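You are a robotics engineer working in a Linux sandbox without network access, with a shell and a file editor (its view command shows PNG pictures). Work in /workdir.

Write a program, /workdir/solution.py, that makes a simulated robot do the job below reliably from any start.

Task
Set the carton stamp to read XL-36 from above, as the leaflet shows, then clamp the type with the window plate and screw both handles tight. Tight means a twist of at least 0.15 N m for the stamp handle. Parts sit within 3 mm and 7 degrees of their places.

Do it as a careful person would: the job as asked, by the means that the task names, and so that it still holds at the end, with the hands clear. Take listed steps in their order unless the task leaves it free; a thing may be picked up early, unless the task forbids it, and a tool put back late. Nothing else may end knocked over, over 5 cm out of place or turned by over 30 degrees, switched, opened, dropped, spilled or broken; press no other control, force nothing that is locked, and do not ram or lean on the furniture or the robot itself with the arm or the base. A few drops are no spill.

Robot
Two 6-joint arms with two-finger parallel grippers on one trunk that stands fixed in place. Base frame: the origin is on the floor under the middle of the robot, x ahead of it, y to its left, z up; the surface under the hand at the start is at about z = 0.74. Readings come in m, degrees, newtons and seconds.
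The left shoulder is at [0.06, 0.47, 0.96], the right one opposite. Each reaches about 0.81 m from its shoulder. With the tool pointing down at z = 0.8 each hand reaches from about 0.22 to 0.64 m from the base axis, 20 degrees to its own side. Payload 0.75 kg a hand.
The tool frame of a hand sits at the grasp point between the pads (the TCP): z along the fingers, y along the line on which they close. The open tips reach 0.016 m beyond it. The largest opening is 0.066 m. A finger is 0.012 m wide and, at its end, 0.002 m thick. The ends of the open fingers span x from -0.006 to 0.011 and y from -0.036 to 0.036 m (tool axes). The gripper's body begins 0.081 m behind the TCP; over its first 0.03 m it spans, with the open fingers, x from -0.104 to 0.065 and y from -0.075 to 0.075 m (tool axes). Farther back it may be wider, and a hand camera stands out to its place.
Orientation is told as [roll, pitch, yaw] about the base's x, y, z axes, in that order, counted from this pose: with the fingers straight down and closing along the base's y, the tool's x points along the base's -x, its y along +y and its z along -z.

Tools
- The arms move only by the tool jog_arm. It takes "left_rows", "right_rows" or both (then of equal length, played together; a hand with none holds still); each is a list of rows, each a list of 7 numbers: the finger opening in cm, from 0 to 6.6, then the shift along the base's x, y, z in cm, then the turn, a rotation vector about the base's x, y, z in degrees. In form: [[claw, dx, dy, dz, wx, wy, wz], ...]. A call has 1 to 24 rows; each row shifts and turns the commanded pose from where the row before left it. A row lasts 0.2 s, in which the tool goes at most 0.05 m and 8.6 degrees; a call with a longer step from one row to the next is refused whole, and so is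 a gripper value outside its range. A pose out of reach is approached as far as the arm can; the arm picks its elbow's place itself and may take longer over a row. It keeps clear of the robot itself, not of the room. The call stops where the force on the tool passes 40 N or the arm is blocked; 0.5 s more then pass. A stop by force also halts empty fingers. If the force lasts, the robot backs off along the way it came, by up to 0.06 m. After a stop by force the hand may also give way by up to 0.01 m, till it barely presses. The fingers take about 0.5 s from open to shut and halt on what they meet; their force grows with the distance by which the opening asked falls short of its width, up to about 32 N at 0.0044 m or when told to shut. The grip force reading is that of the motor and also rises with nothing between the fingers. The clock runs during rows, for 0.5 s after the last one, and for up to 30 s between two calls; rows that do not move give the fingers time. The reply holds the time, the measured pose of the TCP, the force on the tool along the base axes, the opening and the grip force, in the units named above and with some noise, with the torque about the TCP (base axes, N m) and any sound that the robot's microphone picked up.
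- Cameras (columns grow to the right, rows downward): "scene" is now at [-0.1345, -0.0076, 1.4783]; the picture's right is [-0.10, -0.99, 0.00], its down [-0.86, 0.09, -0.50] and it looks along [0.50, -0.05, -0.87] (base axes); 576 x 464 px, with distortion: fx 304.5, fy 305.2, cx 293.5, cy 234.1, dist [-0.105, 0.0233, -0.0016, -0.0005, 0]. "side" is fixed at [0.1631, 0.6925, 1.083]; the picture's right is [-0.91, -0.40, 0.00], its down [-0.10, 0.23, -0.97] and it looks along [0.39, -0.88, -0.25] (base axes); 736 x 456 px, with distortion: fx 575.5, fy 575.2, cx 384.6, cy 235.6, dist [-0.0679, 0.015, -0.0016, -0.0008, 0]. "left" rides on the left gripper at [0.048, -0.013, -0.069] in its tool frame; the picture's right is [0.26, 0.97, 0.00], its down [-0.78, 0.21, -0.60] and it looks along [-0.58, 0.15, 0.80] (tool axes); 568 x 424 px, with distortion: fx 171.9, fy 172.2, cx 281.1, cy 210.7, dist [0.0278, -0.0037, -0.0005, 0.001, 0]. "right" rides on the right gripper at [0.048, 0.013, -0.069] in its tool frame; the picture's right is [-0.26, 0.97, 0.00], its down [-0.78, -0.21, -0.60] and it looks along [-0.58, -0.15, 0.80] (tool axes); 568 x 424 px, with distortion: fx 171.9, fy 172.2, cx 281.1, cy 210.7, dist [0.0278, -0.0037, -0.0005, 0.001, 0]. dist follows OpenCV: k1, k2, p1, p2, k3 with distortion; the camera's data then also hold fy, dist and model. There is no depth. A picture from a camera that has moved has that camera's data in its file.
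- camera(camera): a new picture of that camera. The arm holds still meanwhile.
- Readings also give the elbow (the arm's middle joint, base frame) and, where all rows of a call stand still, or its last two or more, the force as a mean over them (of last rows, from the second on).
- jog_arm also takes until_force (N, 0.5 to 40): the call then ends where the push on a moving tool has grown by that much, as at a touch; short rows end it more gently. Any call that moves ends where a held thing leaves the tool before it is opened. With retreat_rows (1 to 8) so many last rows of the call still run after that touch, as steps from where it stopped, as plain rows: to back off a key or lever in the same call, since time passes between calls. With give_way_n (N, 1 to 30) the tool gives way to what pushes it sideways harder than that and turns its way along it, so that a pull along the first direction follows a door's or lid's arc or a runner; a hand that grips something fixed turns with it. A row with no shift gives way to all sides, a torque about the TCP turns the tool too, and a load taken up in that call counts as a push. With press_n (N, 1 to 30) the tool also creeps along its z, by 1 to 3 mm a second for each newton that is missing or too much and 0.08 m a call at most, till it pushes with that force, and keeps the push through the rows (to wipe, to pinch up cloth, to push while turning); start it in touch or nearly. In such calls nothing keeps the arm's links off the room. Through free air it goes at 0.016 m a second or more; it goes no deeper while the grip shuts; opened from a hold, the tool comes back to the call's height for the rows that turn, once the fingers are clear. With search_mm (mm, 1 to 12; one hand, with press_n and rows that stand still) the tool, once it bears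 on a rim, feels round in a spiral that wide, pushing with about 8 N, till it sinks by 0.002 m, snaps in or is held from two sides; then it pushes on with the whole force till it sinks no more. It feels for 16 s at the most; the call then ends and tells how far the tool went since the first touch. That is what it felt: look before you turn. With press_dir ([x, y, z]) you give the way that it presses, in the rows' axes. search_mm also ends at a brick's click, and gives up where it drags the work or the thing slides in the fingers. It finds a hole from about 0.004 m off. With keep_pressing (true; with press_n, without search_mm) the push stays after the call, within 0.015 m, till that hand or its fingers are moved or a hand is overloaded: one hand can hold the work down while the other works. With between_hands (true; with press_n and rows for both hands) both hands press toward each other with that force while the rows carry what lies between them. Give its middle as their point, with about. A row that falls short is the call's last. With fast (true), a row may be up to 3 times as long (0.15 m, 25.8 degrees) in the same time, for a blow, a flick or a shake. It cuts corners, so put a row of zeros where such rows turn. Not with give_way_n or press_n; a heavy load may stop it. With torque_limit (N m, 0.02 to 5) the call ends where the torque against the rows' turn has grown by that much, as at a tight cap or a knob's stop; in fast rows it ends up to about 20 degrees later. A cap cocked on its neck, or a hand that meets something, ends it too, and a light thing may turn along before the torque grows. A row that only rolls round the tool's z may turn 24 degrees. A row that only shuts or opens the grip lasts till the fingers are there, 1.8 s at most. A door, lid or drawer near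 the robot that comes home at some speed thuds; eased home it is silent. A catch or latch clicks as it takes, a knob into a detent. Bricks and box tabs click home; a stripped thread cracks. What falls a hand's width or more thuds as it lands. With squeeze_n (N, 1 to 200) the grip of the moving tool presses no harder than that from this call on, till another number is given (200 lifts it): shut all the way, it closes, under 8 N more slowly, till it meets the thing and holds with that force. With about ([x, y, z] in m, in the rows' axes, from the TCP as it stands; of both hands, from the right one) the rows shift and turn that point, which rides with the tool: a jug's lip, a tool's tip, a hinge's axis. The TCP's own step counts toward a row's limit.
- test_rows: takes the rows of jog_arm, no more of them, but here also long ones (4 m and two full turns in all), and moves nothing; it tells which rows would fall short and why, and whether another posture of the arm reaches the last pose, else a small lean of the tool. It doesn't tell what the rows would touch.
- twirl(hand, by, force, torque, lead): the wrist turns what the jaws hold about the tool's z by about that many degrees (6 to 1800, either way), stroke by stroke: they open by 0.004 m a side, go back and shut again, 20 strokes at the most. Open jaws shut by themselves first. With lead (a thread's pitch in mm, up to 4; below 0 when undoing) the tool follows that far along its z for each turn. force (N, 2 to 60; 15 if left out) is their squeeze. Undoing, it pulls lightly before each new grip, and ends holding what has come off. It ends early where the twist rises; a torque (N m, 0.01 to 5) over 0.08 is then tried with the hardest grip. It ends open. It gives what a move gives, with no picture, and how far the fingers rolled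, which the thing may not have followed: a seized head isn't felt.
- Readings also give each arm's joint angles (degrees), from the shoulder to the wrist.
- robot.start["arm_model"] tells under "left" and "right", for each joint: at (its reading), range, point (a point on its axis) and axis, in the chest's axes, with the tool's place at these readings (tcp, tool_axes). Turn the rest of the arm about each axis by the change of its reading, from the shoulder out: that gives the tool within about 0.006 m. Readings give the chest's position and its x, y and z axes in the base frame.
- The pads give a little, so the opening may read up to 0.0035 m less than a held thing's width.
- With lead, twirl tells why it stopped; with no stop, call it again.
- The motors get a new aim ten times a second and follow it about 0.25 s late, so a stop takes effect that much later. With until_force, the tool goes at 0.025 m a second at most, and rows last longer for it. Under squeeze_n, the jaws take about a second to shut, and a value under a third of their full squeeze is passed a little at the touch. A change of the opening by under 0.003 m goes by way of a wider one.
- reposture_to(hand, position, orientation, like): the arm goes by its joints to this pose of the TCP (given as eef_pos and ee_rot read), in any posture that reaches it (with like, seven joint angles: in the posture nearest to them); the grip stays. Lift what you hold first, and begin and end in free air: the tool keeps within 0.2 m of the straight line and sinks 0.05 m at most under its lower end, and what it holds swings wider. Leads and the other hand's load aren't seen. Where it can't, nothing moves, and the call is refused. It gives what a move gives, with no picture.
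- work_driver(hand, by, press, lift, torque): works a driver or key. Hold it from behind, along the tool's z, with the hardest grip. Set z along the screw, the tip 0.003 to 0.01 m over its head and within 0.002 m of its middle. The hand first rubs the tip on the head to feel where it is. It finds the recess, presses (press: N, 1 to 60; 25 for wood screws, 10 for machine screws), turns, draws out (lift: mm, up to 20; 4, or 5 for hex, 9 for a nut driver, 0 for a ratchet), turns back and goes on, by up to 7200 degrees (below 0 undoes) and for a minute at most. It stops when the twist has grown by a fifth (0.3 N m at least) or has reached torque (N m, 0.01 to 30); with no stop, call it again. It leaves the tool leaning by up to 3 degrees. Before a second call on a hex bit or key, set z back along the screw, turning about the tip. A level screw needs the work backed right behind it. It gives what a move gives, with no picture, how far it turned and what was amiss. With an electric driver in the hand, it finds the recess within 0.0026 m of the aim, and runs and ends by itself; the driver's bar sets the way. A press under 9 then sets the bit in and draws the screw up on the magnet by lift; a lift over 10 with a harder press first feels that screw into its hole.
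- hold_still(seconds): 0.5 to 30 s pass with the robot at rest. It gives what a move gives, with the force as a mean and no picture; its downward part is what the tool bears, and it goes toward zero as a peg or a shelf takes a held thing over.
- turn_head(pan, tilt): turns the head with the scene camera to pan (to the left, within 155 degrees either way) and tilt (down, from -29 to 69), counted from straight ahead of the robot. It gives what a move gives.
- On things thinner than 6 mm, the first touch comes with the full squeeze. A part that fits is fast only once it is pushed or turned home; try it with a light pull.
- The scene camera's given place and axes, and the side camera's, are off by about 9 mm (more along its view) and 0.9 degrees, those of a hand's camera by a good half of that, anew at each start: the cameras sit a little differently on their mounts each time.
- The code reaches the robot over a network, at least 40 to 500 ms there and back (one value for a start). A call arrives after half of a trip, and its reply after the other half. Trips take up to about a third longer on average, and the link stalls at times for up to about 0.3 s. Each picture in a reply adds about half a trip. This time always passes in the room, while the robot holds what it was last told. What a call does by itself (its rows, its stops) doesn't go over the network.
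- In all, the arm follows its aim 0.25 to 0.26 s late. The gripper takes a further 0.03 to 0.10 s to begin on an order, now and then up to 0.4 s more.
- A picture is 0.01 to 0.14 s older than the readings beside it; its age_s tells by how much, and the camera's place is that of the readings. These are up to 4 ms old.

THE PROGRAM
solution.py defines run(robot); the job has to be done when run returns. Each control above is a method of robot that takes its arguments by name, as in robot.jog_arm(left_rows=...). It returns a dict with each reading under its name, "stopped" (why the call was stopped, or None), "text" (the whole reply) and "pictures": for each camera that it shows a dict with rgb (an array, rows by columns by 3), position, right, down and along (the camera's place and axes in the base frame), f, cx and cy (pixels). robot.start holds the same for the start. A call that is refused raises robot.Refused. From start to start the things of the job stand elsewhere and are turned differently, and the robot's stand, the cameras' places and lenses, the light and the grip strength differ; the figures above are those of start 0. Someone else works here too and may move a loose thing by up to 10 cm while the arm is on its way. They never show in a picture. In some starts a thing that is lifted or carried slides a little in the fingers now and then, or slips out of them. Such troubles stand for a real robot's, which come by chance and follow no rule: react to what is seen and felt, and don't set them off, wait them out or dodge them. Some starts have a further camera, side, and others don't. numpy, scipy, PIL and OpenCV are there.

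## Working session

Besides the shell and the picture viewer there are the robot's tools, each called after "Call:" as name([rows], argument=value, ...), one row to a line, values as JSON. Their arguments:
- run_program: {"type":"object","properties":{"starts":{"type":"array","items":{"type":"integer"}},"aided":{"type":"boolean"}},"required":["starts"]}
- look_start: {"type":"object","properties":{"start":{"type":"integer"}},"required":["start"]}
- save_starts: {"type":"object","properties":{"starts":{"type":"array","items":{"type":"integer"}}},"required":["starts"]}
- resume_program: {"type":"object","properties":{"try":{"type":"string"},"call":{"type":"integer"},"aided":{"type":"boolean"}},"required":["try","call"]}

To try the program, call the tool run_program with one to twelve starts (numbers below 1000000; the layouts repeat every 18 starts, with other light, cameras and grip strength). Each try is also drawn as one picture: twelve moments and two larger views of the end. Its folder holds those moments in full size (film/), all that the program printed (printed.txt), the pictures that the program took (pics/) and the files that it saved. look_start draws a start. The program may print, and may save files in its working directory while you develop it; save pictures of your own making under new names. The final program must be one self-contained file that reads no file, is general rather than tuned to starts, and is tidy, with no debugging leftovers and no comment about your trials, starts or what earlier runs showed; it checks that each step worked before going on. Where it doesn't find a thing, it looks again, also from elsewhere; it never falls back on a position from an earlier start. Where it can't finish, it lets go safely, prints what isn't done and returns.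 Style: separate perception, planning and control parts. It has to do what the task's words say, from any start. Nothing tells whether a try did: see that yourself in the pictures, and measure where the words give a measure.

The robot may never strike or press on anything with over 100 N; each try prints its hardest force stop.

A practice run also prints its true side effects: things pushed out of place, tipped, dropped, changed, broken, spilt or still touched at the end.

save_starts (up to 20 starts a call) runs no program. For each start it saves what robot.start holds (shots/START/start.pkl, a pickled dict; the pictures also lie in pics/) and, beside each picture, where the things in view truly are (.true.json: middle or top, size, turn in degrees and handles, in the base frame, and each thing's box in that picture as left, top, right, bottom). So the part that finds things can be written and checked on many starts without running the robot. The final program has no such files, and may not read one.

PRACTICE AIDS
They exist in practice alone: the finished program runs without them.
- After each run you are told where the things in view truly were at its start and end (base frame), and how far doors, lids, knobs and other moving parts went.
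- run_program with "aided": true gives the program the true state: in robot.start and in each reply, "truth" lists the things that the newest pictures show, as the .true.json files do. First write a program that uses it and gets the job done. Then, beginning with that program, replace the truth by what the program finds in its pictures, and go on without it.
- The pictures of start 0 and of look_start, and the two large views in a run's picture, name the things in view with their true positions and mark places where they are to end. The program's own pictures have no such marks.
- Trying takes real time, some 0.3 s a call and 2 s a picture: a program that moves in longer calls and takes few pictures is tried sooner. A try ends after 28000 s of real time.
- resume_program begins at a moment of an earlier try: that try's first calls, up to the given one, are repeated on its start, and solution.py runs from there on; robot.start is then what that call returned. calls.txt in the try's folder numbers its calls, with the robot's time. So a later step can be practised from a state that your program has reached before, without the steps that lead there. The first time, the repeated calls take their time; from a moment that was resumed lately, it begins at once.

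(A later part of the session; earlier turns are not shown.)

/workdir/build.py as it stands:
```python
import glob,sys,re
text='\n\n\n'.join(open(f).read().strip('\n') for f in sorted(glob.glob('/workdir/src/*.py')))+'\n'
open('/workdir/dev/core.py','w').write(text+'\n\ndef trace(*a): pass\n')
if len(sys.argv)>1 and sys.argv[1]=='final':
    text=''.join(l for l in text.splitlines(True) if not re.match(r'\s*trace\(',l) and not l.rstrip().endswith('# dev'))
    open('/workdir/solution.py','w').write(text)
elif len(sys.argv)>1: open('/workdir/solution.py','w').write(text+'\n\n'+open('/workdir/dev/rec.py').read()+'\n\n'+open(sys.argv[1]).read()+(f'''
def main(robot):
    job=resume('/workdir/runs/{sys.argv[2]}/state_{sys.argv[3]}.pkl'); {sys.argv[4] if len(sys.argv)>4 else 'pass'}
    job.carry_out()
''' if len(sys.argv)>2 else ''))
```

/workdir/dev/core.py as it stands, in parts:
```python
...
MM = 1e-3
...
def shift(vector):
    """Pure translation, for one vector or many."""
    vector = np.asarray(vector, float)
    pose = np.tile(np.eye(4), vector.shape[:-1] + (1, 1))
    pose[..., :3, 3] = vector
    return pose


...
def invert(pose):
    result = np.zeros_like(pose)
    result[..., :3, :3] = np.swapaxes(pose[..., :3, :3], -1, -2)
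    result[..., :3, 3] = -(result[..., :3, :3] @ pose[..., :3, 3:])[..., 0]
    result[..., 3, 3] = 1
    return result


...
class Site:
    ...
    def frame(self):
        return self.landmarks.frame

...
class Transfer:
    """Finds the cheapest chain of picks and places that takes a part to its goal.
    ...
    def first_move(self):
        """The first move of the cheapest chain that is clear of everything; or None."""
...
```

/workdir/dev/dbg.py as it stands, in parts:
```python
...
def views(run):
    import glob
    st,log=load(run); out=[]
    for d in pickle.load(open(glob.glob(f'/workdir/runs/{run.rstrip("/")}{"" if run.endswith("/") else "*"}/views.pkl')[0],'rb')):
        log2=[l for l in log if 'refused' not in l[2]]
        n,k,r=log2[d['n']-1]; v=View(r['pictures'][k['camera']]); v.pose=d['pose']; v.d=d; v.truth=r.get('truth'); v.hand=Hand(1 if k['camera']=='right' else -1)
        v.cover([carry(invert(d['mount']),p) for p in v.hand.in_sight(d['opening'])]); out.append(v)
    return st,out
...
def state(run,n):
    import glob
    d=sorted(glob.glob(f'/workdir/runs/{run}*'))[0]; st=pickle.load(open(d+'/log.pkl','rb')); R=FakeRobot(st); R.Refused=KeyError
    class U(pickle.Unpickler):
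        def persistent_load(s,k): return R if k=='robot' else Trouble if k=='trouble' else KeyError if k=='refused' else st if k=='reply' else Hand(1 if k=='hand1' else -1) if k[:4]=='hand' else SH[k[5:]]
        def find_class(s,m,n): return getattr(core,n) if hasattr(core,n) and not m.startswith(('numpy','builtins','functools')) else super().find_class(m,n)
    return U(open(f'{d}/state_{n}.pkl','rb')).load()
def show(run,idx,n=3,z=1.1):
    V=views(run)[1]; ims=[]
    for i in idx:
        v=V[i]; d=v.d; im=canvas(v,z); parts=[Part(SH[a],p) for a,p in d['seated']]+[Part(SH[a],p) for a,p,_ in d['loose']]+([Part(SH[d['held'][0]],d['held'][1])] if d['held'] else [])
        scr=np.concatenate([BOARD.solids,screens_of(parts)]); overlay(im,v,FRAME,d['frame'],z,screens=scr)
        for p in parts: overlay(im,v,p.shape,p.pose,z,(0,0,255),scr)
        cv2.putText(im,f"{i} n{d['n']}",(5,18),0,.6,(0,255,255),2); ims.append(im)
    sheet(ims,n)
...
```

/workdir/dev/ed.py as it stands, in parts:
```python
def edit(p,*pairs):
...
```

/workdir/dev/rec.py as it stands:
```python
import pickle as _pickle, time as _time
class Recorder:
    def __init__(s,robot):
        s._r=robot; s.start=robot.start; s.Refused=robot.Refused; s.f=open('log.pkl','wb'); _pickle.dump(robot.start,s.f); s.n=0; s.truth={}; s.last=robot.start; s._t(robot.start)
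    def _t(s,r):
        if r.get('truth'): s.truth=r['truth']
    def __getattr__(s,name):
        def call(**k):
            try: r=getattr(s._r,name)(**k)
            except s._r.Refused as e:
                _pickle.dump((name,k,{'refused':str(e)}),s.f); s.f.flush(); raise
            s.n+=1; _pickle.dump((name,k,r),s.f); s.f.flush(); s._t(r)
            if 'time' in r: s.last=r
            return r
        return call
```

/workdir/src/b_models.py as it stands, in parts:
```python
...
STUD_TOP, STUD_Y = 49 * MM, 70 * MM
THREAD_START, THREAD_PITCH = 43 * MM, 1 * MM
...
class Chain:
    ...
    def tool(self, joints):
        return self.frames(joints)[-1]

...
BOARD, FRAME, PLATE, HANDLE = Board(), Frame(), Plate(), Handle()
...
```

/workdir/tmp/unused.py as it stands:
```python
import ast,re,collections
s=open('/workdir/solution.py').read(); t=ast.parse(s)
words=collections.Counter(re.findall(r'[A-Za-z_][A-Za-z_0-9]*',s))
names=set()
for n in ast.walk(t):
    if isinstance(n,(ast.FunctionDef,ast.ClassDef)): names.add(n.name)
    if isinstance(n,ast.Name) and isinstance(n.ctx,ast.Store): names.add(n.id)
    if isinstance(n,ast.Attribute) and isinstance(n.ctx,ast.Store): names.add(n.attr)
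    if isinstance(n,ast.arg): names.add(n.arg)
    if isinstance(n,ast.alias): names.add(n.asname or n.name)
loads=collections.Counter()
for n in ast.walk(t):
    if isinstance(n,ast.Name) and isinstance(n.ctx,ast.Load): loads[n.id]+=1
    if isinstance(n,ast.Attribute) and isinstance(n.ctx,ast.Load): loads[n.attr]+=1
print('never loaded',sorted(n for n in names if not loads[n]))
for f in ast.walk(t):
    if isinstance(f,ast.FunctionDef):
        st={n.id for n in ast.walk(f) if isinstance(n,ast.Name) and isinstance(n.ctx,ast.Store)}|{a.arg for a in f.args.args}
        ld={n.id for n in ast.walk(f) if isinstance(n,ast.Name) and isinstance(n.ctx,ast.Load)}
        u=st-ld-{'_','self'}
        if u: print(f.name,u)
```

```bash
cd /workdir; cat > tmp/e.py <<'E'
import sys; sys.path.insert(0,'/workdir/dev')
from ed import edit
edit('g_control',
("""    Its seat is the grasp as the fingers set it when they shut, or as its last slip left it.
    \"\"\"

    PADS = np.array([4, 0, 9]) * MM
""","""    Its seat is the grasp as the fingers set it when they shut, or as its last slip left it. A short
    slip runs nearly along the camera's line of sight and shows only as a shift along the tool's x.
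    \"\"\"

    PADS = np.array([4, 0, 9]) * MM
    SIGN_OF_SLIP = 1.5 * MM
"""),
("""            self.grasp = invert(fit.pose) @ self.arm.tool
        if slid:
            self.seat, self.slid = invert(fit.pose) @ tool, True
""","""            self.grasp = invert(fit.pose) @ self.arm.tool
            self.slid |= slid or (invert(tool) @ fit.pose - invert(self.seat))[0, 3] > self.SIGN_OF_SLIP
        if slid:
            self.seat = invert(fit.pose) @ tool
"""))
E
python tmp/e.py; python build.py; cat src/f_planner.py; cat tmp/k4.py tmp/k1.py
```

```text
# ======================================================================================
# Planning: grasps, regrasps and turning strokes
# ======================================================================================

STEEPEST_TILT = 63 * DEG
SLIGHT_SKEW, STEEPEST_SKEW = 4 * DEG, 52 * DEG
STEADY_ELBOW = 42 * DEG
FINGER_ROOM = 10 * MM
SLEWS = np.array([0, 10, -10, 20, -20, 30, -30, 40, -40, 55, -55, 70, -70, 85, -85]) * DEG


class Move:
    """One pick and place. The grasp is the tool's pose in the frame of the part."""

    def __init__(self, arm, grasp, width, source, target, square, final):
        self.arm, self.grasp, self.width = arm, grasp, width
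        self.source, self.target, self.square, self.final = source, target, square, final


def grasps_of(shape):
    """Tool poses all round each grip of a shape, in its frame, and the grip that each belongs to."""
    grasps, grips, angles = [], [], np.arange(0, 360, 5) * DEG
    for grip, sign in itertools.product(shape.grips, (1, -1)):
        across, square = np.roll(grip.axis, -1), np.eye(4)
        square[:3, :3] = np.c_[across, sign * grip.axis, np.cross(across, sign * grip.axis)]
        grasps.append(shift(grip.point) @ spin(grip.axis, angles) @ square @ shift(grip.overreach * Z - Hand.TIP))
        grips += [grip] * len(angles)
    return np.concatenate(grasps), grips


def tightness(room):
    return np.where(room > 0.3 * MM, 2 * (1 - np.minimum(room / (8 * MM), 1)) ** 2, np.inf)


def ground_room(hand, tools):
    """How far the hand keeps above the board and the table."""
    extremes = carry(tools, hand.skin(0)[hand.extremes] * (1, 0, 1))
    return (extremes[..., 2] - BOARD.ground(extremes) - hand.margins[hand.extremes]).min(-1)


def reach_costs(arm, poses, grasps, skew=SLIGHT_SKEW):
    """How awkward each grasp is for an arm with the part in each pose; infinite if it can't be."""
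    ups = poses[:, 2, :3]
    usable = (ups @ grasps[:, :3, 2].T < -np.cos(STEEPEST_TILT)) & (abs(ups @ grasps[:, :3, 1].T) < np.sin(skew))
    rows, columns = np.nonzero(usable)
    tools = poses[rows] @ grasps[columns]
    tilts = np.arccos(np.clip(-tools[:, 2, 2], -1, 1))
    costs = np.full(usable.shape, np.inf)
    costs[rows, columns] = (4 * strain(arm.calibration.joints(tools)) + tightness(ground_room(arm.hand, tools))
                            + (tilts / (48 * DEG)) ** 3 + 4.3 * abs(tools[:, 2, 1]))
    return costs


def crowding(arm, solids, tool, opening):
    """The cost of having the hand this close to the solids, beyond that of the ground's nearness."""
    room = clearance(solids, carry(tool, arm.hand.skin(opening)), arm.hand.margins, 8 * MM)
    return max(tightness(room) - min(tightness(ground_room(arm.hand, tool)), 2), 0)


def blindness(shape, lowness):
    """The cost of a poor view of a held part: a type shows its sign from above, a handle its foot from the side.

    The lowness is the sine of the hand's tilt towards its camera.
    """
    if shape is HANDLE:
        return np.where(lowness > 0.2, 5 * np.maximum(0.45 - lowness, 0), np.inf)
    return 1.5 * (lowness > 0) * (shape is not PLATE)


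def span(part, tool):
    """How far the fingers must be apart to pass a part."""
    return 2 * abs(carry(invert(tool) @ part.pose, part.shape.corners)[:, 1]).max()


def resting_places(part, others, turns):
    """Poses with each of the turns, at all yaws, on the free spots in front of the stamp."""
    spots = np.mgrid[-0.26:-0.05:0.038, -0.24:0.3:0.045, 0:1].reshape(3, -1).T
    spots[:, 2] = BOARD.ground(spots)
    rim = spin(Z, np.arange(12) * 30 * DEG)[:, :3, 0] * part.shape.berth
    berth = np.vstack([0 * Z, rim / 3, rim / 1.5, rim]) + 5 * MM * Z
    poses = np.array([spin(Z, yaw) @ part.shape.resting(turn, 0 * Z)
                      for turn in turns for yaw in np.arange(0, 360, 15) * DEG])
    berths, places = np.array([carry(turn_of(levelled(pose)), berth) for pose in poses]), []
    for spot in spots:
        points = spot + berths
        room = distances(nearby(others, points.reshape(-1, 3), 4 * MM), points).min((1, 2), initial=np.inf)
        places.append(shift(spot) @ poses[(BOARD.ground(points) == spot[2]).all(1) & (room > 4 * MM)])
    return np.concatenate(places)


class Transfer:
    """Finds the cheapest chain of picks and places that takes a part to its goal.

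    Without a goal the part is just put somewhere else. A type or a handle goes to its goal only from standing.
    """

    def __init__(self, arms, site, part, goal, avoided=()):
        self.arms, self.part, self.others = arms, part, site.solids(without=part)
        shape = part.shape
        self.grasps, self.grips = grasps_of(shape)
        if part.stands and shape is HANDLE:
            sources, slews = part.pose @ spin(Z, shape.turns), 0 * shape.turns
        else:
            slews = SLEWS[:1 if shape is PLATE else None]
            sources = [nudge(part.pose, np.r_[0 * Z, slew * Z], part.centre) for slew in slews]
        turns = [np.eye(4)] if part.stands else [np.eye(4), turn_of(part.pose)]
        if part.pose[2, 2] < -0.5:
            turns[1:] = shape.rests[1:3]
        stops = resting_places(part, self.others, turns)
        goals = np.zeros((0, 4, 4)) if goal is None else goal @ spin(Z, shape.turns)
        self.poses = np.concatenate([sources, stops, goals])
        self.kinds = np.repeat(["source", "stop", "goal"], [len(sources), len(stops), len(goals)])
        self.ready = self.poses[:, 2, 2] > np.cos(12 * DEG)
        self.ready[:len(sources)] = (part.stands or shape is PLATE) & (slews == 0)
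        loose = part.askew & ((self.kinds == "source") | ~self.ready)
        skews = np.where(loose, STEEPEST_SKEW, SLIGHT_SKEW)[:, None]
        self.costs = np.hstack([reach_costs(arm, self.poses, self.grasps, skews) for arm in arms])
        self.costs += np.tile([grip.weakness for grip in self.grips], len(arms))
        self.costs[:len(sources)] += abs(slews[:, None]) / (4 * DEG)
        for arm, tool in avoided:
            miss = self.poses[:len(sources), None, :3, :3] @ self.grasps[:, :3, :3] - tool[:3, :3]
            self.costs[:len(sources)] += 4 * np.hstack([(other is arm) & (np.linalg.norm(miss, axis=(2, 3)) < 0.4)
                                                        for other in arms])
        places = self.poses[:, :3, 3]
        away = np.linalg.norm(places - part.centre, axis=1)
        if goal is None:
            self.ends = np.where((self.kinds == "stop") & (away > 0.08), 4 * away, np.inf)
        else:
            self.ends = np.where(self.kinds == "goal", 0, np.inf)
            lowness = -(goals[:, None, 2, :3] @ self.grasps[:, :3, 0].T)[:, 0]
            self.costs[self.kinds == "goal"] += np.tile(blindness(shape, lowness), len(arms))
            away += np.linalg.norm(places - goal[:3, 3], axis=1)
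        self.tolls = np.where(self.kinds == "stop", 3 + 4 * away, np.where(self.kinds == "goal", 0, np.inf))
        self.checked = np.zeros(self.costs.shape, bool)

    def _chain(self):
        """The (pose, action, next pose) steps that are cheapest by the costs known so far."""
        remaining, ready, stages = self.ends, self.ready.astype(int), []
        for _ in range(1 if np.isfinite(self.ends[self.kinds == "stop"]).any() else 4):
            arrivals = self.costs + (remaining + self.tolls)[:, None]
            targets = np.array([arrivals[self.kinds != "goal"].argmin(0), arrivals.argmin(0)])
            totals = self.costs + arrivals[targets, np.arange(targets.shape[1])][ready]
            stages.append((totals.argmin(1), targets))
            remaining = np.minimum(totals.min(1), self.ends)
        pose = remaining[self.kinds == "source"].argmin()
        chain = []
        while np.isfinite(remaining[pose]) and not np.isfinite(self.ends[pose]):
            actions, targets = stages.pop()
            chain.append((pose, actions[pose], targets[ready[pose], actions[pose]]))
            pose = chain[-1][2]
        return chain

    def _check(self, pose, action):
        arm, index = self.arms[action // len(self.grasps)], action % len(self.grasps)
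        tool, width = self.poses[pose] @ self.grasps[index], self.grips[index].width
        solids, spanned = self.others, width
        if self.part.shape is PLATE:
            solids = np.concatenate([solids, placed(PLATE.bulk, self.poses[pose])])
        elif self.kinds[pose] == "source":
            spanned = span(self.part, tool)
        self.costs[pose, action] += crowding(arm, solids, tool, spanned + FINGER_ROOM)
        if self.kinds[pose] == "goal":
            self.costs[pose, action] += min(crowding(arm, self.others, tool, width - 3 * MM), 6)
        self.checked[pose, action] = True

    def first_move(self):
        """The first move of the cheapest chain that is clear of everything; or None."""
        for _ in range(300):
            chain = self._chain()
            if not chain:
                return None
            touched = [(pose, action) for source, action, target in chain for pose in (source, target)]
            if all(self.checked[entry] for entry in touched):
                source, action, target = chain[0]
                index = action % len(self.grasps)
                self.found = chain  # dev
                return Move(self.arms[action // len(self.grasps)], self.grasps[index], self.grips[index].width,
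                            self.poses[source], self.poses[target], self.ready[source], self.kinds[target] == "goal")
            for pose in {pose for pose, _ in touched}:
                for action in np.flatnonzero(np.isfinite(self.costs[pose]) & ~self.checked[pose]):
                    self._check(pose, action)
        return None


def plan_move(arms, site, part, goal, avoided):
    """The part to move next and its move: towards the goal, or else a neighbour out of the way."""
    neighbours = sorted((other for other in site.loose if other is not part and other.shape not in SPARES
                         and np.linalg.norm(other.centre - part.centre) < 0.08),
                        key=lambda other: np.linalg.norm(other.centre - part.centre))
    for moved, place in [(part, goal)] + [(other, None) for other in neighbours]:
        move = Transfer(arms, site, moved, place, avoided).first_move()
        if move:
            return moved, move
    part.inspected = part.visited = False
    raise Trouble(f"the {part.shape.name} is out of reach")


def plan_put_down(arm, site, part, grasp, width):
    """A free place where a held part can be set down, standing if that can be; or None."""
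    others = site.solids()
    poses = resting_places(part, others, part.shape.rests)
    if not len(poses):
        return None
    costs = (reach_costs(arm, poses, grasp[None], 20 * DEG)[:, 0] + 3 * (poses[:, 2, 2] < 0.9)
             + 4 * np.linalg.norm(poses[:, :3, 3] - part.centre, axis=1))
    for index in np.argsort(costs)[:200]:
        if costs[index] + crowding(arm, others, poses[index] @ grasp, width + FINGER_ROOM) < np.inf:
            return poses[index]
    return None


def plan_stroke(arms, site, handle):
    """The arm, the first grasp and the angle of the longest easy clockwise stroke on a handle."""
    others, turns = site.solids(without=handle), spin(Z, -np.arange(144) * 5 * DEG)
    grasps = grasps_of(HANDLE)[0]
    grasps = grasps[grasps[:, 2, 2] < -np.cos(41 * DEG)]
    strokes = []
    for arm in arms:
        for grasp, costs in zip(grasps, reach_costs(arm, handle.pose @ turns, grasps).T):
            tools = handle.pose @ turns @ grasp
            joints = arm.calibration.joints(tools)
            easy = [cost < 2.2 and elbow > STEADY_ELBOW and crowding(arm, others, tool, WIDEST_OPENING) < 0.5
                    for cost, elbow, tool in zip(costs[:72], joints[:, 2], tools)] * 2
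            smooth = abs(np.diff(joints, axis=0)).max(1) < 13 * DEG
            first = 0
            for last in range(143):
                if not easy[last]:
                    first = last + 1
                elif not (smooth[last] and easy[last + 1]):
                    strokes.append((min(last - first, 50) * (2 - grasp[2, 2]) - costs[first:last + 1].mean(),
                                    arm, turns[first:last + 1] @ grasp))
                    first = last + 1
    _, arm, stroke = max(strokes, key=lambda stroke: stroke[0], default=(0, None, ()))
    if len(stroke) < 7:
        raise Trouble("a handle cannot be turned")
    return arm, stroke[0], (len(stroke) - 1) * 5 * DEG
import sys,glob; sys.path.insert(0,'/workdir/dev')
from dbg import *
np.set_printoptions(precision=1)
job=state('029_start205',198); cell=job.cell; site=cell.site; cell.hold=None; site.upset=site.wanders=False
for p in site.loose+site.seated: p.askew=False
def plate(c,roll,pitch=0,yaw=0): return shift(np.array(c)*MM)@spin(Z,yaw*DEG)@spin(X,pitch*DEG)@spin(Y,roll*DEG)@shift(-PLATE.centre)
for name,pose,askew in [('rests',plate((120,-70,12.5),0),0),('205',plate((30,11,18),52),1),('40',plate((33,-15,15.4),40),1),('27',plate((44,-25,11.8),27),1),('flat',plate((55,-30,2.5),0),0),('flat yaw',plate((57,-30,2.5),0,0,4),0),
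    ('on rest',plate((74,-40,8),-15),1),('one rest',plate((105,-25,10),0,5),1),('studs',plate((4,-3,51.5),0),1),('stud in window',plate((3,-25,42),0,5),1),('near side',plate((-30,-5,18),-52),1),('table',plate((-200,0,-8.5),0),0),('steep',plate((33,0,20.5),70),1)]:
    part=Part(PLATE,pose,.1,bool(askew)); site.loose.append(part); t=time.time()
    T=Transfer(cell.arms,site,part,shift(35*MM*Z)); m=T.first_move(); site.loose.remove(part)
    if not m: print(name,'NONE %.1fs'%(time.time()-t),len(T.poses)); continue
    print(name,'%.1fs'%(time.time()-t),len(T.poses),end=' ')
    for s,a,g in T.found:
        gr=T.grips[a%len(T.grasps)]; tool=T.poses[s]@T.grasps[a%len(T.grasps)]
        print('|','lr'[a//len(T.grasps)],'xyz'[gr.axis.argmax()],gr.point/MM,'z',tool[:3,2],'cost %.1f %.1f'%(T.costs[s,a],T.costs[g,a]),'->',T.kinds[g],T.poses[g][:2,3]/MM,end=' ')
    print()
import sys,glob; sys.path.insert(0,'/workdir/dev')
from dbg import *
np.set_printoptions(precision=1)
def site_of(v,O):
    d=v.d; s=Site(shift(O)); s.landmarks=Landmarks(d['frame']); s.seated=[Part(SH[a],p) for a,p in d['seated']]; s.loose=[Part(SH[a],p,g) for a,p,g in d['loose']]
    for p in s.seated+s.loose: p.inspected=True
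    return s
if __name__=='__main__':
    r=sys.argv[1]; st,V=views(r+'/'); y0=[t for t in st['truth'] if t['name']=='stamp board'][0]['centre'][1]; O=np.array([.52,y0,.751]); ims=[]
    for i in map(int,sys.argv[2:]):
        v=V[i]; s=site_of(v,O); s.upsets=1; old=list(s.loose); t0=time.time(); s.update(v); im=canvas(v,1.1)
        for p in s.loose:
            if p not in old:
                T=min(v.truth,key=lambda t:np.linalg.norm(t['centre']-O-p.centre))
                print(i,'%.0fs'%(time.time()-t0),p.shape.name,p.askew,p.centre/MM,'tilt %.0f'%np.degrees(np.arccos(p.pose[2,2])),'|',T['name'],(T['centre']-O)/MM,T.get('tilt')); overlay(im,v,p.shape,p.pose,1.1,(0,0,255))
        ims.append(im)
    sheet(ims,3)
```

```bash
cd /workdir; grep -n "mishap\|INJ\| move \|step" runs/032_start311/trace.txt | tail -16 | cut -c1-170; ls runs/032_start311 | grep state | sort -t_ -k2 -n | tail -4; cat > tmp/q.py <<'E'
import sys; sys.path.insert(0,'/workdir/dev')
from dbg import *
st,V=views('032_start311/'); n=len(V); print(n); show('032_start311/',[n-3,n-1],2,1.3)
E
python tmp/q.py
```

```text
172: 269   637 INJECTED handle [23.6  2.2 90.8]
173: 269   637 mishap the right arm stopped: (emulated slip)
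179: 277   653 move handle left True [-155.2 -100.8   13.6] True [ 0. 70. 43.]
197: 302   702 step fitting the right handle
200: 306   711 mishap the handle is out of reach
206: 314   727 mishap the handle is out of reach
212: 321   738 mishap the handle is out of reach
219: 328   750 mishap the handle is out of reach
226: 335   762 mishap the handle is out of reach
232: 342   773 mishap the handle is out of reach
239: 349   785 mishap the handle is out of reach
246: 356   796 mishap the handle is out of reach
252: 363   807 mishap the handle is out of reach
255:    self.persist(step)
258:    return step()
263:    part, move = plan_move(cell.arms, cell.site, part, goal, self.avoided)
state_342.pkl
state_349.pkl
state_356.pkl
state_363.pkl
92
```

View /workdir/tmp/a.png

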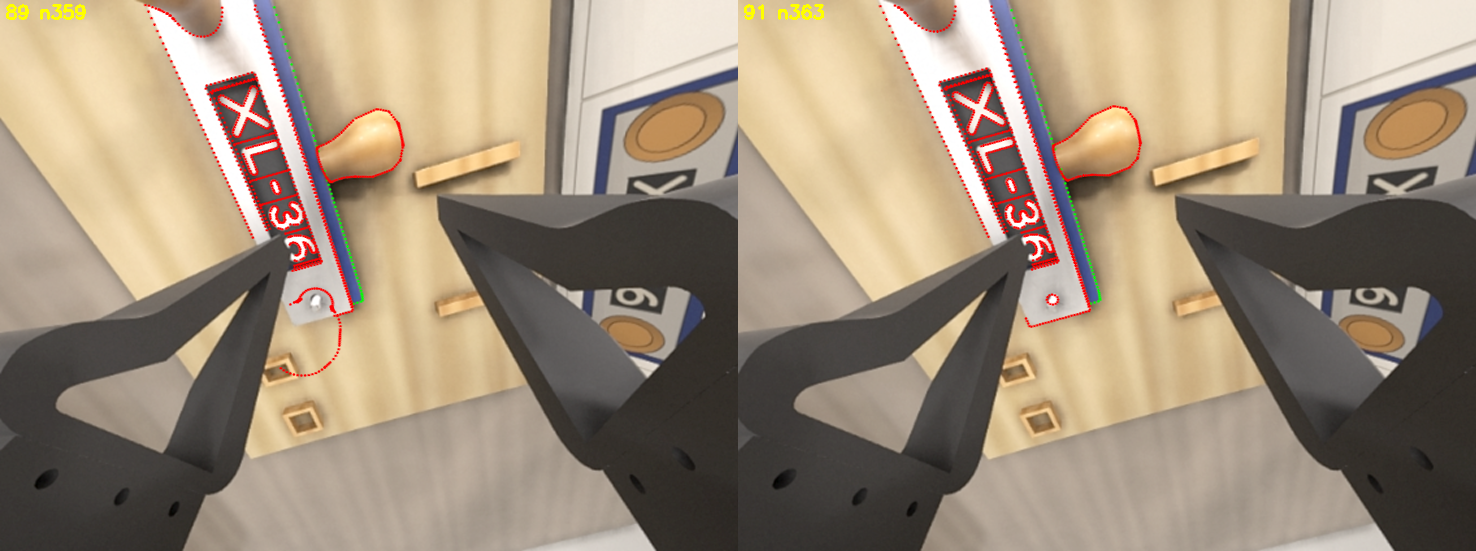

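```bash
cd /workdir; grep -n "class Grip" -A14 src/b_models.py; grep -n "def handle\|HANDLE = " -A26 src/b_models.py | head -70; cat > tmp/k7.py <<'E'
import sys,glob; sys.path.insert(0,'/workdir/dev')
from dbg import *
np.set_printoptions(precision=1)
job=state('032_start311',363); cell=job.cell; site=cell.site
part=[p for p in site.loose if p.shape is HANDLE][0]; print(part.centre/MM,part.pose[:3,2],part.askew)
goal=site.frame@shift([0,-STUD_Y,THREAD_START])
for askew in (False,True):
    part.askew=askew
    T=Transfer(cell.arms,site,part,goal); ns=(T.kinds=='source').sum()
    print('finite per source',np.isfinite(T.costs[:ns]).sum(1))
    t=time.time(); m=T.first_move(); print('after',np.isfinite(T.costs[:ns]).sum(1),m,time.time()-t)
    if m:
      for s,a,g in T.found:
        gr=T.grips[a%len(T.grasps)]; tool=T.poses[s]@T.grasps[a%len(T.grasps)]
        print('|','lr'[a//len(T.grasps)],s,gr.axis,gr.point/MM,'z',tool[:3,2],'y',tool[:3,1],'cost %.1f %.1f'%(T.costs[s,a],T.costs[g,a]),'->',T.kinds[g],T.poses[g][:3,3]/MM,T.poses[g][2,2])
E
python tmp/k7.py
```

```text
295:class Grip(NamedTuple):
296-    """A closing axis, the point between the pads and how far the fingertips pass that point."""
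297-
298-    axis: np.ndarray
299-    point: np.ndarray
300-    width: float
301-    overreach: float
302-    weakness: float = 0.0
303-
304-
305-class Shape:
306-    """A kind of loose part, in its own frame: z is up and 0 at its foot when it is in its place.
307-
308-    Its ups are the directions that may point up when it rests on level ground, its leanings those
309-    when it does not. Its berth is the oval of free ground that it needs to be set down.
446:BOARD, FRAME, PLATE, HANDLE = Board(), Frame(), Plate(), Handle()
447-TYPES = [
448-    Type("X", 22, [(-7, 8, 7, -8), (-7, -8, 7, 8)], (0, np.pi)),
449-    Type("L", 18, [(-4.1, 8.1, -4.1, -7.9, 5, -7.9)]),
450-    Type("-", 12.7, [(-1.8, 0, 1.8, 0)], (0, np.pi)),
451-    Type("3", 18.9, [(-4.7, 5.4, -2.9, 7.3, 0, 8.1, 2.9, 7.3, 4.6, 4.8, 4, 2, 1.9, 0.5, -0.3, 0.2),
452-                     (-0.3, 0.2, 2.5, -0.2, 4.7, -2, 5.1, -4.5, 3.5, -7.1, 0, -8.1, -3.3, -7.2, -5.2, -5.2)]),
453-    Type("6", 20.3, [(3.9, 7.9, 1, 8, -2.4, 6.8, -5, 3.5, -6.2, -1, -6.1, -4, -4, -7, 0, -8, 4, -7, 6.2, -3.5,
454-                      5.2, 0, 2, 1.9, -1.5, 2, -4.7, 0.3, -6.1, -2.5)]),
455-]
456-SPARES = [
457-    Type("2", 16.8, [(-4.2, 4.2, -2.8, 7, 0, 8, 2.8, 7, 4.1, 3.8, 2.8, 0.2, -4.2, -8, 4.3, -8)]),
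458-    Type("4", 23.4, [(3.8, -8.1, 3.8, 8.1, -7.5, -3.2, 7.5, -3.2)]),
459-    Type("M", 25, [(-8.7, -8, -8.7, 8, 0, -2.2, 8.7, 8, 8.7, -8)]),
460-]
[52.8  8.  16.1] [1.  0.1 0. ] False
finite per source [4 7 0 8 1 5 3 5 3 8 4 6 2 0 0]
after [0 0 0 0 0 0 0 0 0 0 0 0 0 0 0] None 0.3385310173034668
finite per source [4 7 0 8 1 5 3 5 3 8 4 6 2 0 0]
after [0 0 0 0 0 0 0 0 0 0 0 0 0 0 0] None 0.32087278366088867
```

```bash
cd /workdir; sed -n 305,445p src/b_models.py; cat src/e_motion.py | sed -n 1,60p
```

```text
class Shape:
    """A kind of loose part, in its own frame: z is up and 0 at its foot when it is in its place.

    Its ups are the directions that may point up when it rests on level ground, its leanings those
    when it does not. Its berth is the oval of free ground that it needs to be set down.
    """

    strokes = ()

    def __init__(self, name, colour, pieces, ups, leanings, grips, turns):
        self.name, self.colour, self.pieces, self.grips, self.turns = name, colour, pieces, grips, turns
        self.corners = np.vstack(pieces)
        self.centre = (self.corners.min(0) + self.corners.max(0)) / 2
        self.solids = self.bulk = solids_of([piece[::len(piece) // 16 or 1] for piece in pieces])
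        self.skin = skin_of(pieces, 6 * MM)
        self.berth = np.linalg.norm(self.corners - self.centre, axis=1).max() + 14 * MM
        self.rests = [self.resting(upright(up), np.zeros(3)) for up in ups]
        self.leanings = [upright(up) @ shift(-self.centre) for up in leanings]
        self.yaws = [np.arange(0, 360 / len(turns) if up is Z else 360, 12) * DEG for up in ups]

    def resting(self, turn, spot):
        """The pose with this turn that has its middle over the spot and its lowest point level with it."""
        middle, lowest = carry(turn, self.centre), carry(turn, self.corners)[:, 2].min()
        return shift(spot - (middle[0], middle[1], lowest)) @ turn


class Type(Shape):
    """A T-shaped type with a white sign on its head; it reads along x."""

    STROKE = 3.6 * MM

    def __init__(self, name, width, strokes, turns=(0,)):
        xs = both(width / 2)
        head, stem, rubber = box(xs, both(16), (18, 32)), box(xs, both(10), (2, 18)), box(xs, both(8.7), (0, 2))
        aslant = [(0, side * np.sin(68 * DEG), np.cos(68 * DEG)) for side in (1, -1)]
        leanings = [way for way in itertools.product(range(-2, 3), repeat=3) if np.abs(way).max() == 2]
        super().__init__(name, "dark", [head, stem, rubber], [Z, X, -X, *aslant, -Z], leanings,
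                         [Grip(Y, 23.5 * MM * Z, 32 * MM, 1 * MM), Grip(X, 21 * MM * Z, width * MM, 4 * MM),
                          Grip(Z, 16 * MM * Z, 32 * MM, 2 * MM)], turns)
        self.width, self.seen_pieces = width * MM, [head, stem]
        self.strokes = [np.c_[np.reshape(stroke, (-1, 2)) * MM, np.full(len(stroke) // 2, TYPE_TOP)]
                        for stroke in strokes]
        half = [(10, 2), (10, 18), (16, 18), (16, 32)]
        self.edges, self.faces = prism_edges(xs, half + [(-y, z) for y, z in half[::-1]], 1.2 * MM)
        self.sign = self._sign_outline()

    def _sign_outline(self):
        middle = Outline.along([pair for stroke in self.strokes for pair in zip(stroke, stroke[1:])], 0.4 * MM)
        ends = np.array([stroke[end] for stroke in self.strokes for end in (0, -1)])
        across = unit(np.cross(middle.steps[1::3], Z))
        fan = spin(Z, np.arange(10) * 36 * DEG)[:, :3, 0]
        outward = np.vstack([across, -across, np.tile(fan, (len(ends), 1))])
        points = np.vstack([middle.points[1::3]] * 2 + [np.repeat(ends, 10, 0)]) + outward * self.STROKE / 2
        room = np.linalg.norm(points[:, None] - middle.points, axis=-1).min(1)
        return Outline(points, 1.2 * MM * np.cross(outward, Z), -outward)[room > 0.47 * self.STROKE]

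    def outline(self, eye):
        edges = silhouette(self.edges, self.faces, eye)
        return edges + self.sign if unit(eye - TYPE_TOP * Z)[2] > 0.2 else edges


class Handle(Shape):
    """A pear-shaped wooden knob with a threaded hole in its foot."""

    PROFILE = [(10.45, 0), (10.35, 5), (10.8, 10), (12.35, 16), (16, 26.5), (16, 39.5), (12.8, 45.5), (6, 49)]
    CORE = [(9.6, 0), (10, 11), (14.9, 26.5), (14.9, 39.5), (12, 45.5)]

    def __init__(self):
        pieces = [post(rings, 16) for rings in zip(self.PROFILE, self.PROFILE[1:])]
        super().__init__("handle", "orange", pieces, [Z, (np.sin(78 * DEG), 0, np.cos(78 * DEG)), X],
                         spin(Y, np.arange(0, 181, 15) * DEG)[:, :3, 2],
                         [Grip(Y, BULB_HEIGHT * Z, 2 * BULB_RADIUS, 8 * MM)], np.arange(24) * 15 * DEG)
        self.seen_pieces = pieces
        self.solids = solids_of([post(rings) for rings in zip(self.CORE, self.CORE[1:])])
        corners = np.array([(0, 0)] + self.PROFILE + [(0, 49)]) * MM
        normals = unit(np.diff(corners, axis=0)[:, ::-1] * (1, -1))
        self.flanks = np.array([(start + way * unit(end - start), normal)
                                for start, end, normal in zip(corners[1:-2], corners[2:], normals[1:])
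                                for way in np.arange(0.75 * MM, np.linalg.norm(end - start), 1.5 * MM)])
        self.creases = np.array(list(zip(corners[1:-1], normals, normals[1:])))

    def outline(self, eye):
        def turned(profile, angles):
            return np.stack([profile[..., 0] * np.cos(angles), profile[..., 0] * np.sin(angles),
                             profile[..., 1] + 0 * angles], -1)

        angles = np.arange(48)[:, None] * 7.5 * DEG
        points, below, above = (turned(self.creases[:, part], angles).reshape(-1, 3) for part in range(3))
        creases = silhouette(Outline(points, np.cross(Z, points) * 7.5 * DEG), np.stack([below, above], 1), eye)
        places, normals = self.flanks[:, 0], self.flanks[:, 1]
        cosine = (((places - (0, eye[2])) * normals).sum(1) / (normals[:, 0] * np.hypot(*eye[:2]) + 1e-9))
        places, normals, half = places[abs(cosine) < 1], normals[abs(cosine) < 1], np.arccos(cosine[abs(cosine) < 1])
        angles = np.arctan2(eye[1], eye[0]) + np.array([half, -half])
        flanks = [turned(part, angles).reshape(-1, 3) for part in (places, normals[:, ::-1] * (-1.5 * MM, 1.5 * MM))]
        return creases + Outline(*flanks)


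class Plate(Shape):
    """The window plate, with a hole for a stud at either end."""

    def __init__(self):
        outer, window = (both(21), both(85)), (both(11.8), both(47.15))
        grips = [Grip(Y, np.array([x, y, z]) * MM, 37.8 * MM, 2.5 * MM, weakness) for y in both(66.1)
                 for x, z, weakness in ((0, 2.5, 0), (0, 5, 0.5), (0, 6, 3), (-5, 6, 3), (5, 6, 3))]
        grips += [Grip(X, np.array([0, y, z]) * MM, 42 * MM, 2.5 * MM, weakness + (y != 0))
                  for z, weakness in ((2.5, 0), (6, 3)) for y in (0,) + both(55)]
        grips += [Grip(Z, np.array([x, y, 2.5]) * MM, 5 * MM, 2 * MM, 3)
                  for x in both(15) for y in both(57) + both(78)]
        leanings = [(np.sin(roll), pitch, np.cos(roll))
                    for roll in np.arange(0, 85, 14) * DEG for pitch in (-0.2, 0, 0.2)]
        super().__init__("plate", "grey", walls(*outer, *window, (0, 5)), [Z], leanings, grips, (0, np.pi))
        self.berth = np.array([50, 110, 0]) * MM
        self.seen_pieces = self.pieces
        holes = [post([(3.7, 5)], 12) + y * Y for y in both(STUD_Y)]
        self.edges = Outline.along([side for rim in (outer, window) for z in (0, 5) for side in ring(*rim, z)]
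                                   + [side for hole in holes for side in zip(hole, np.roll(hole, 1, 0))], 2 * MM)

    def outline(self, eye):
        return self.edges


def prism_edges(xs, profile, spacing):
    """The edges of a prism along x, and the normals of the two faces at each of their points.

    Its profile is a counterclockwise list of (y, z); all measures are in millimetres.
    """
    ends = [np.array([(x, y, z) for y, z in profile]) * MM for x in xs]
    normals = unit(np.cross(np.roll(ends[0], -1, 0) - ends[0], X))
    sides = list(zip(*ends)) + [side for end in ends for side in zip(end, np.roll(end, -1, 0))]
    faces = list(zip(normals, np.roll(normals, 1, 0))) + [(normal, cap) for cap in (-X, X) for normal in normals]
    counts = [len(Outline.along([side], spacing).points) for side in sides]
    return Outline.along(sides, spacing), np.repeat(faces, counts, 0)


def silhouette(edges, faces, eye):
    """Those edges at which one face is turned to the eye and the other away."""
    return edges[np.einsum("pfi,pi->pf", faces, eye - edges.points).prod(1) < 0]


ROOM = solids_of([box((-400, 192), both(900), (600, 847))]
                 + [box((0, 1200), both(100, y), (600, 1600)) for y in both(740)])
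# ======================================================================================
# Planning: reach, clearance, viewpoints and routes
# ======================================================================================

LOWEST_JOINTS = np.array([-120, -60, 28, -165, 12, -168]) * DEG
HIGHEST_JOINTS = np.array([120, 69, 150, 165, 123, 168]) * DEG
TRAVEL_HEIGHT = 66 * MM
DOWN = spin(Y, np.pi)


def leaning(azimuth, tilt, roll):
    """The tool pointing down with its wrist leaning to the azimuth; roll 0 puts its camera low."""
    return spin(Z, azimuth + np.pi) @ spin(Y, -tilt) @ DOWN @ spin(Z, roll)


def strain(joints):
    """How awkward postures are: 0 when easy, 1 at a joint's limit, infinite beyond."""
    room = np.minimum(joints - LOWEST_JOINTS, HIGHEST_JOINTS - joints)
    easy = np.array([10, 8, 18, 20, 15, 15]) * DEG
    return np.where(room.min(-1) < 0, np.inf, (np.clip(1 - room / easy, 0, 1) ** 2).max(-1))


def passable(path):
    """Whether the postures keep near the joints' limits and follow each other without a leap."""
    beyond = np.maximum(LOWEST_JOINTS - path, path - HIGHEST_JOINTS)
    return (beyond < np.maximum(beyond[0], 0) + 6 * DEG).all() and (abs(np.diff(path, axis=0)) < 40 * DEG).all()


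def effort(start, joints):
    """Roughly the seconds that it takes to go from one posture to others."""
    return (abs(joints - start) * (3.5, 3.5, 2, 1.6, 1.6, 1.6)).max(-1)


def nearby(solids, points, margin):
    """The solids that may come within the margin of the points."""
    corners = np.array(list(itertools.product(*zip(points.min(0), points.max(0)))))
    heights = corners @ solids[..., :3].reshape(-1, 3).T + solids[..., 3].ravel()
    return solids[heights.min(0).reshape(solids.shape[:2]).max(-1) < margin]


def clearance(solids, points, margins=0.0, enough=0.025):
    """The smallest gap between the solids and points with margins round them."""
    margins, smallest = np.broadcast_to(margins, len(points)), enough
    low = points[:, 2] < TRAVEL_HEIGHT
    for chosen in (low, ~low):
        near = nearby(solids, points[chosen], enough) if chosen.any() else ()
        if len(near):
            smallest = min(smallest, (distances(near, points[chosen]).min(-1) - margins[chosen]).min())
    return smallest


def viewpoint(arm, solids, target, distance, sideways=None):
    """A tool pose from which the hand's camera sees the target well; or None.

    The camera looks down at it or, given a level direction, aslant from that side.
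    """
    azimuths, tilts, rolls, ranges = np.array(list(itertools.product(
        np.arange(0, 360, 20) * DEG, np.arange(5, 66, 12) * DEG, np.arange(0, 360, 30) * DEG,
        distance * np.array([1, 1.25, 1.6])))).T
    tools = leaning(azimuths, tilts, rolls)
```

```bash
cd /workdir; python build.py final; awk 'length>120' solution.py; python tmp/unused.py; python build.py dev/t.py; rm -rf tmp/src_033; cp -r src tmp/src_033
```

```text
never loaded ['_', '__add__', '__getitem__', 'run']
outline {'eye'}
outline {'eye'}
outline {'eye'}
```

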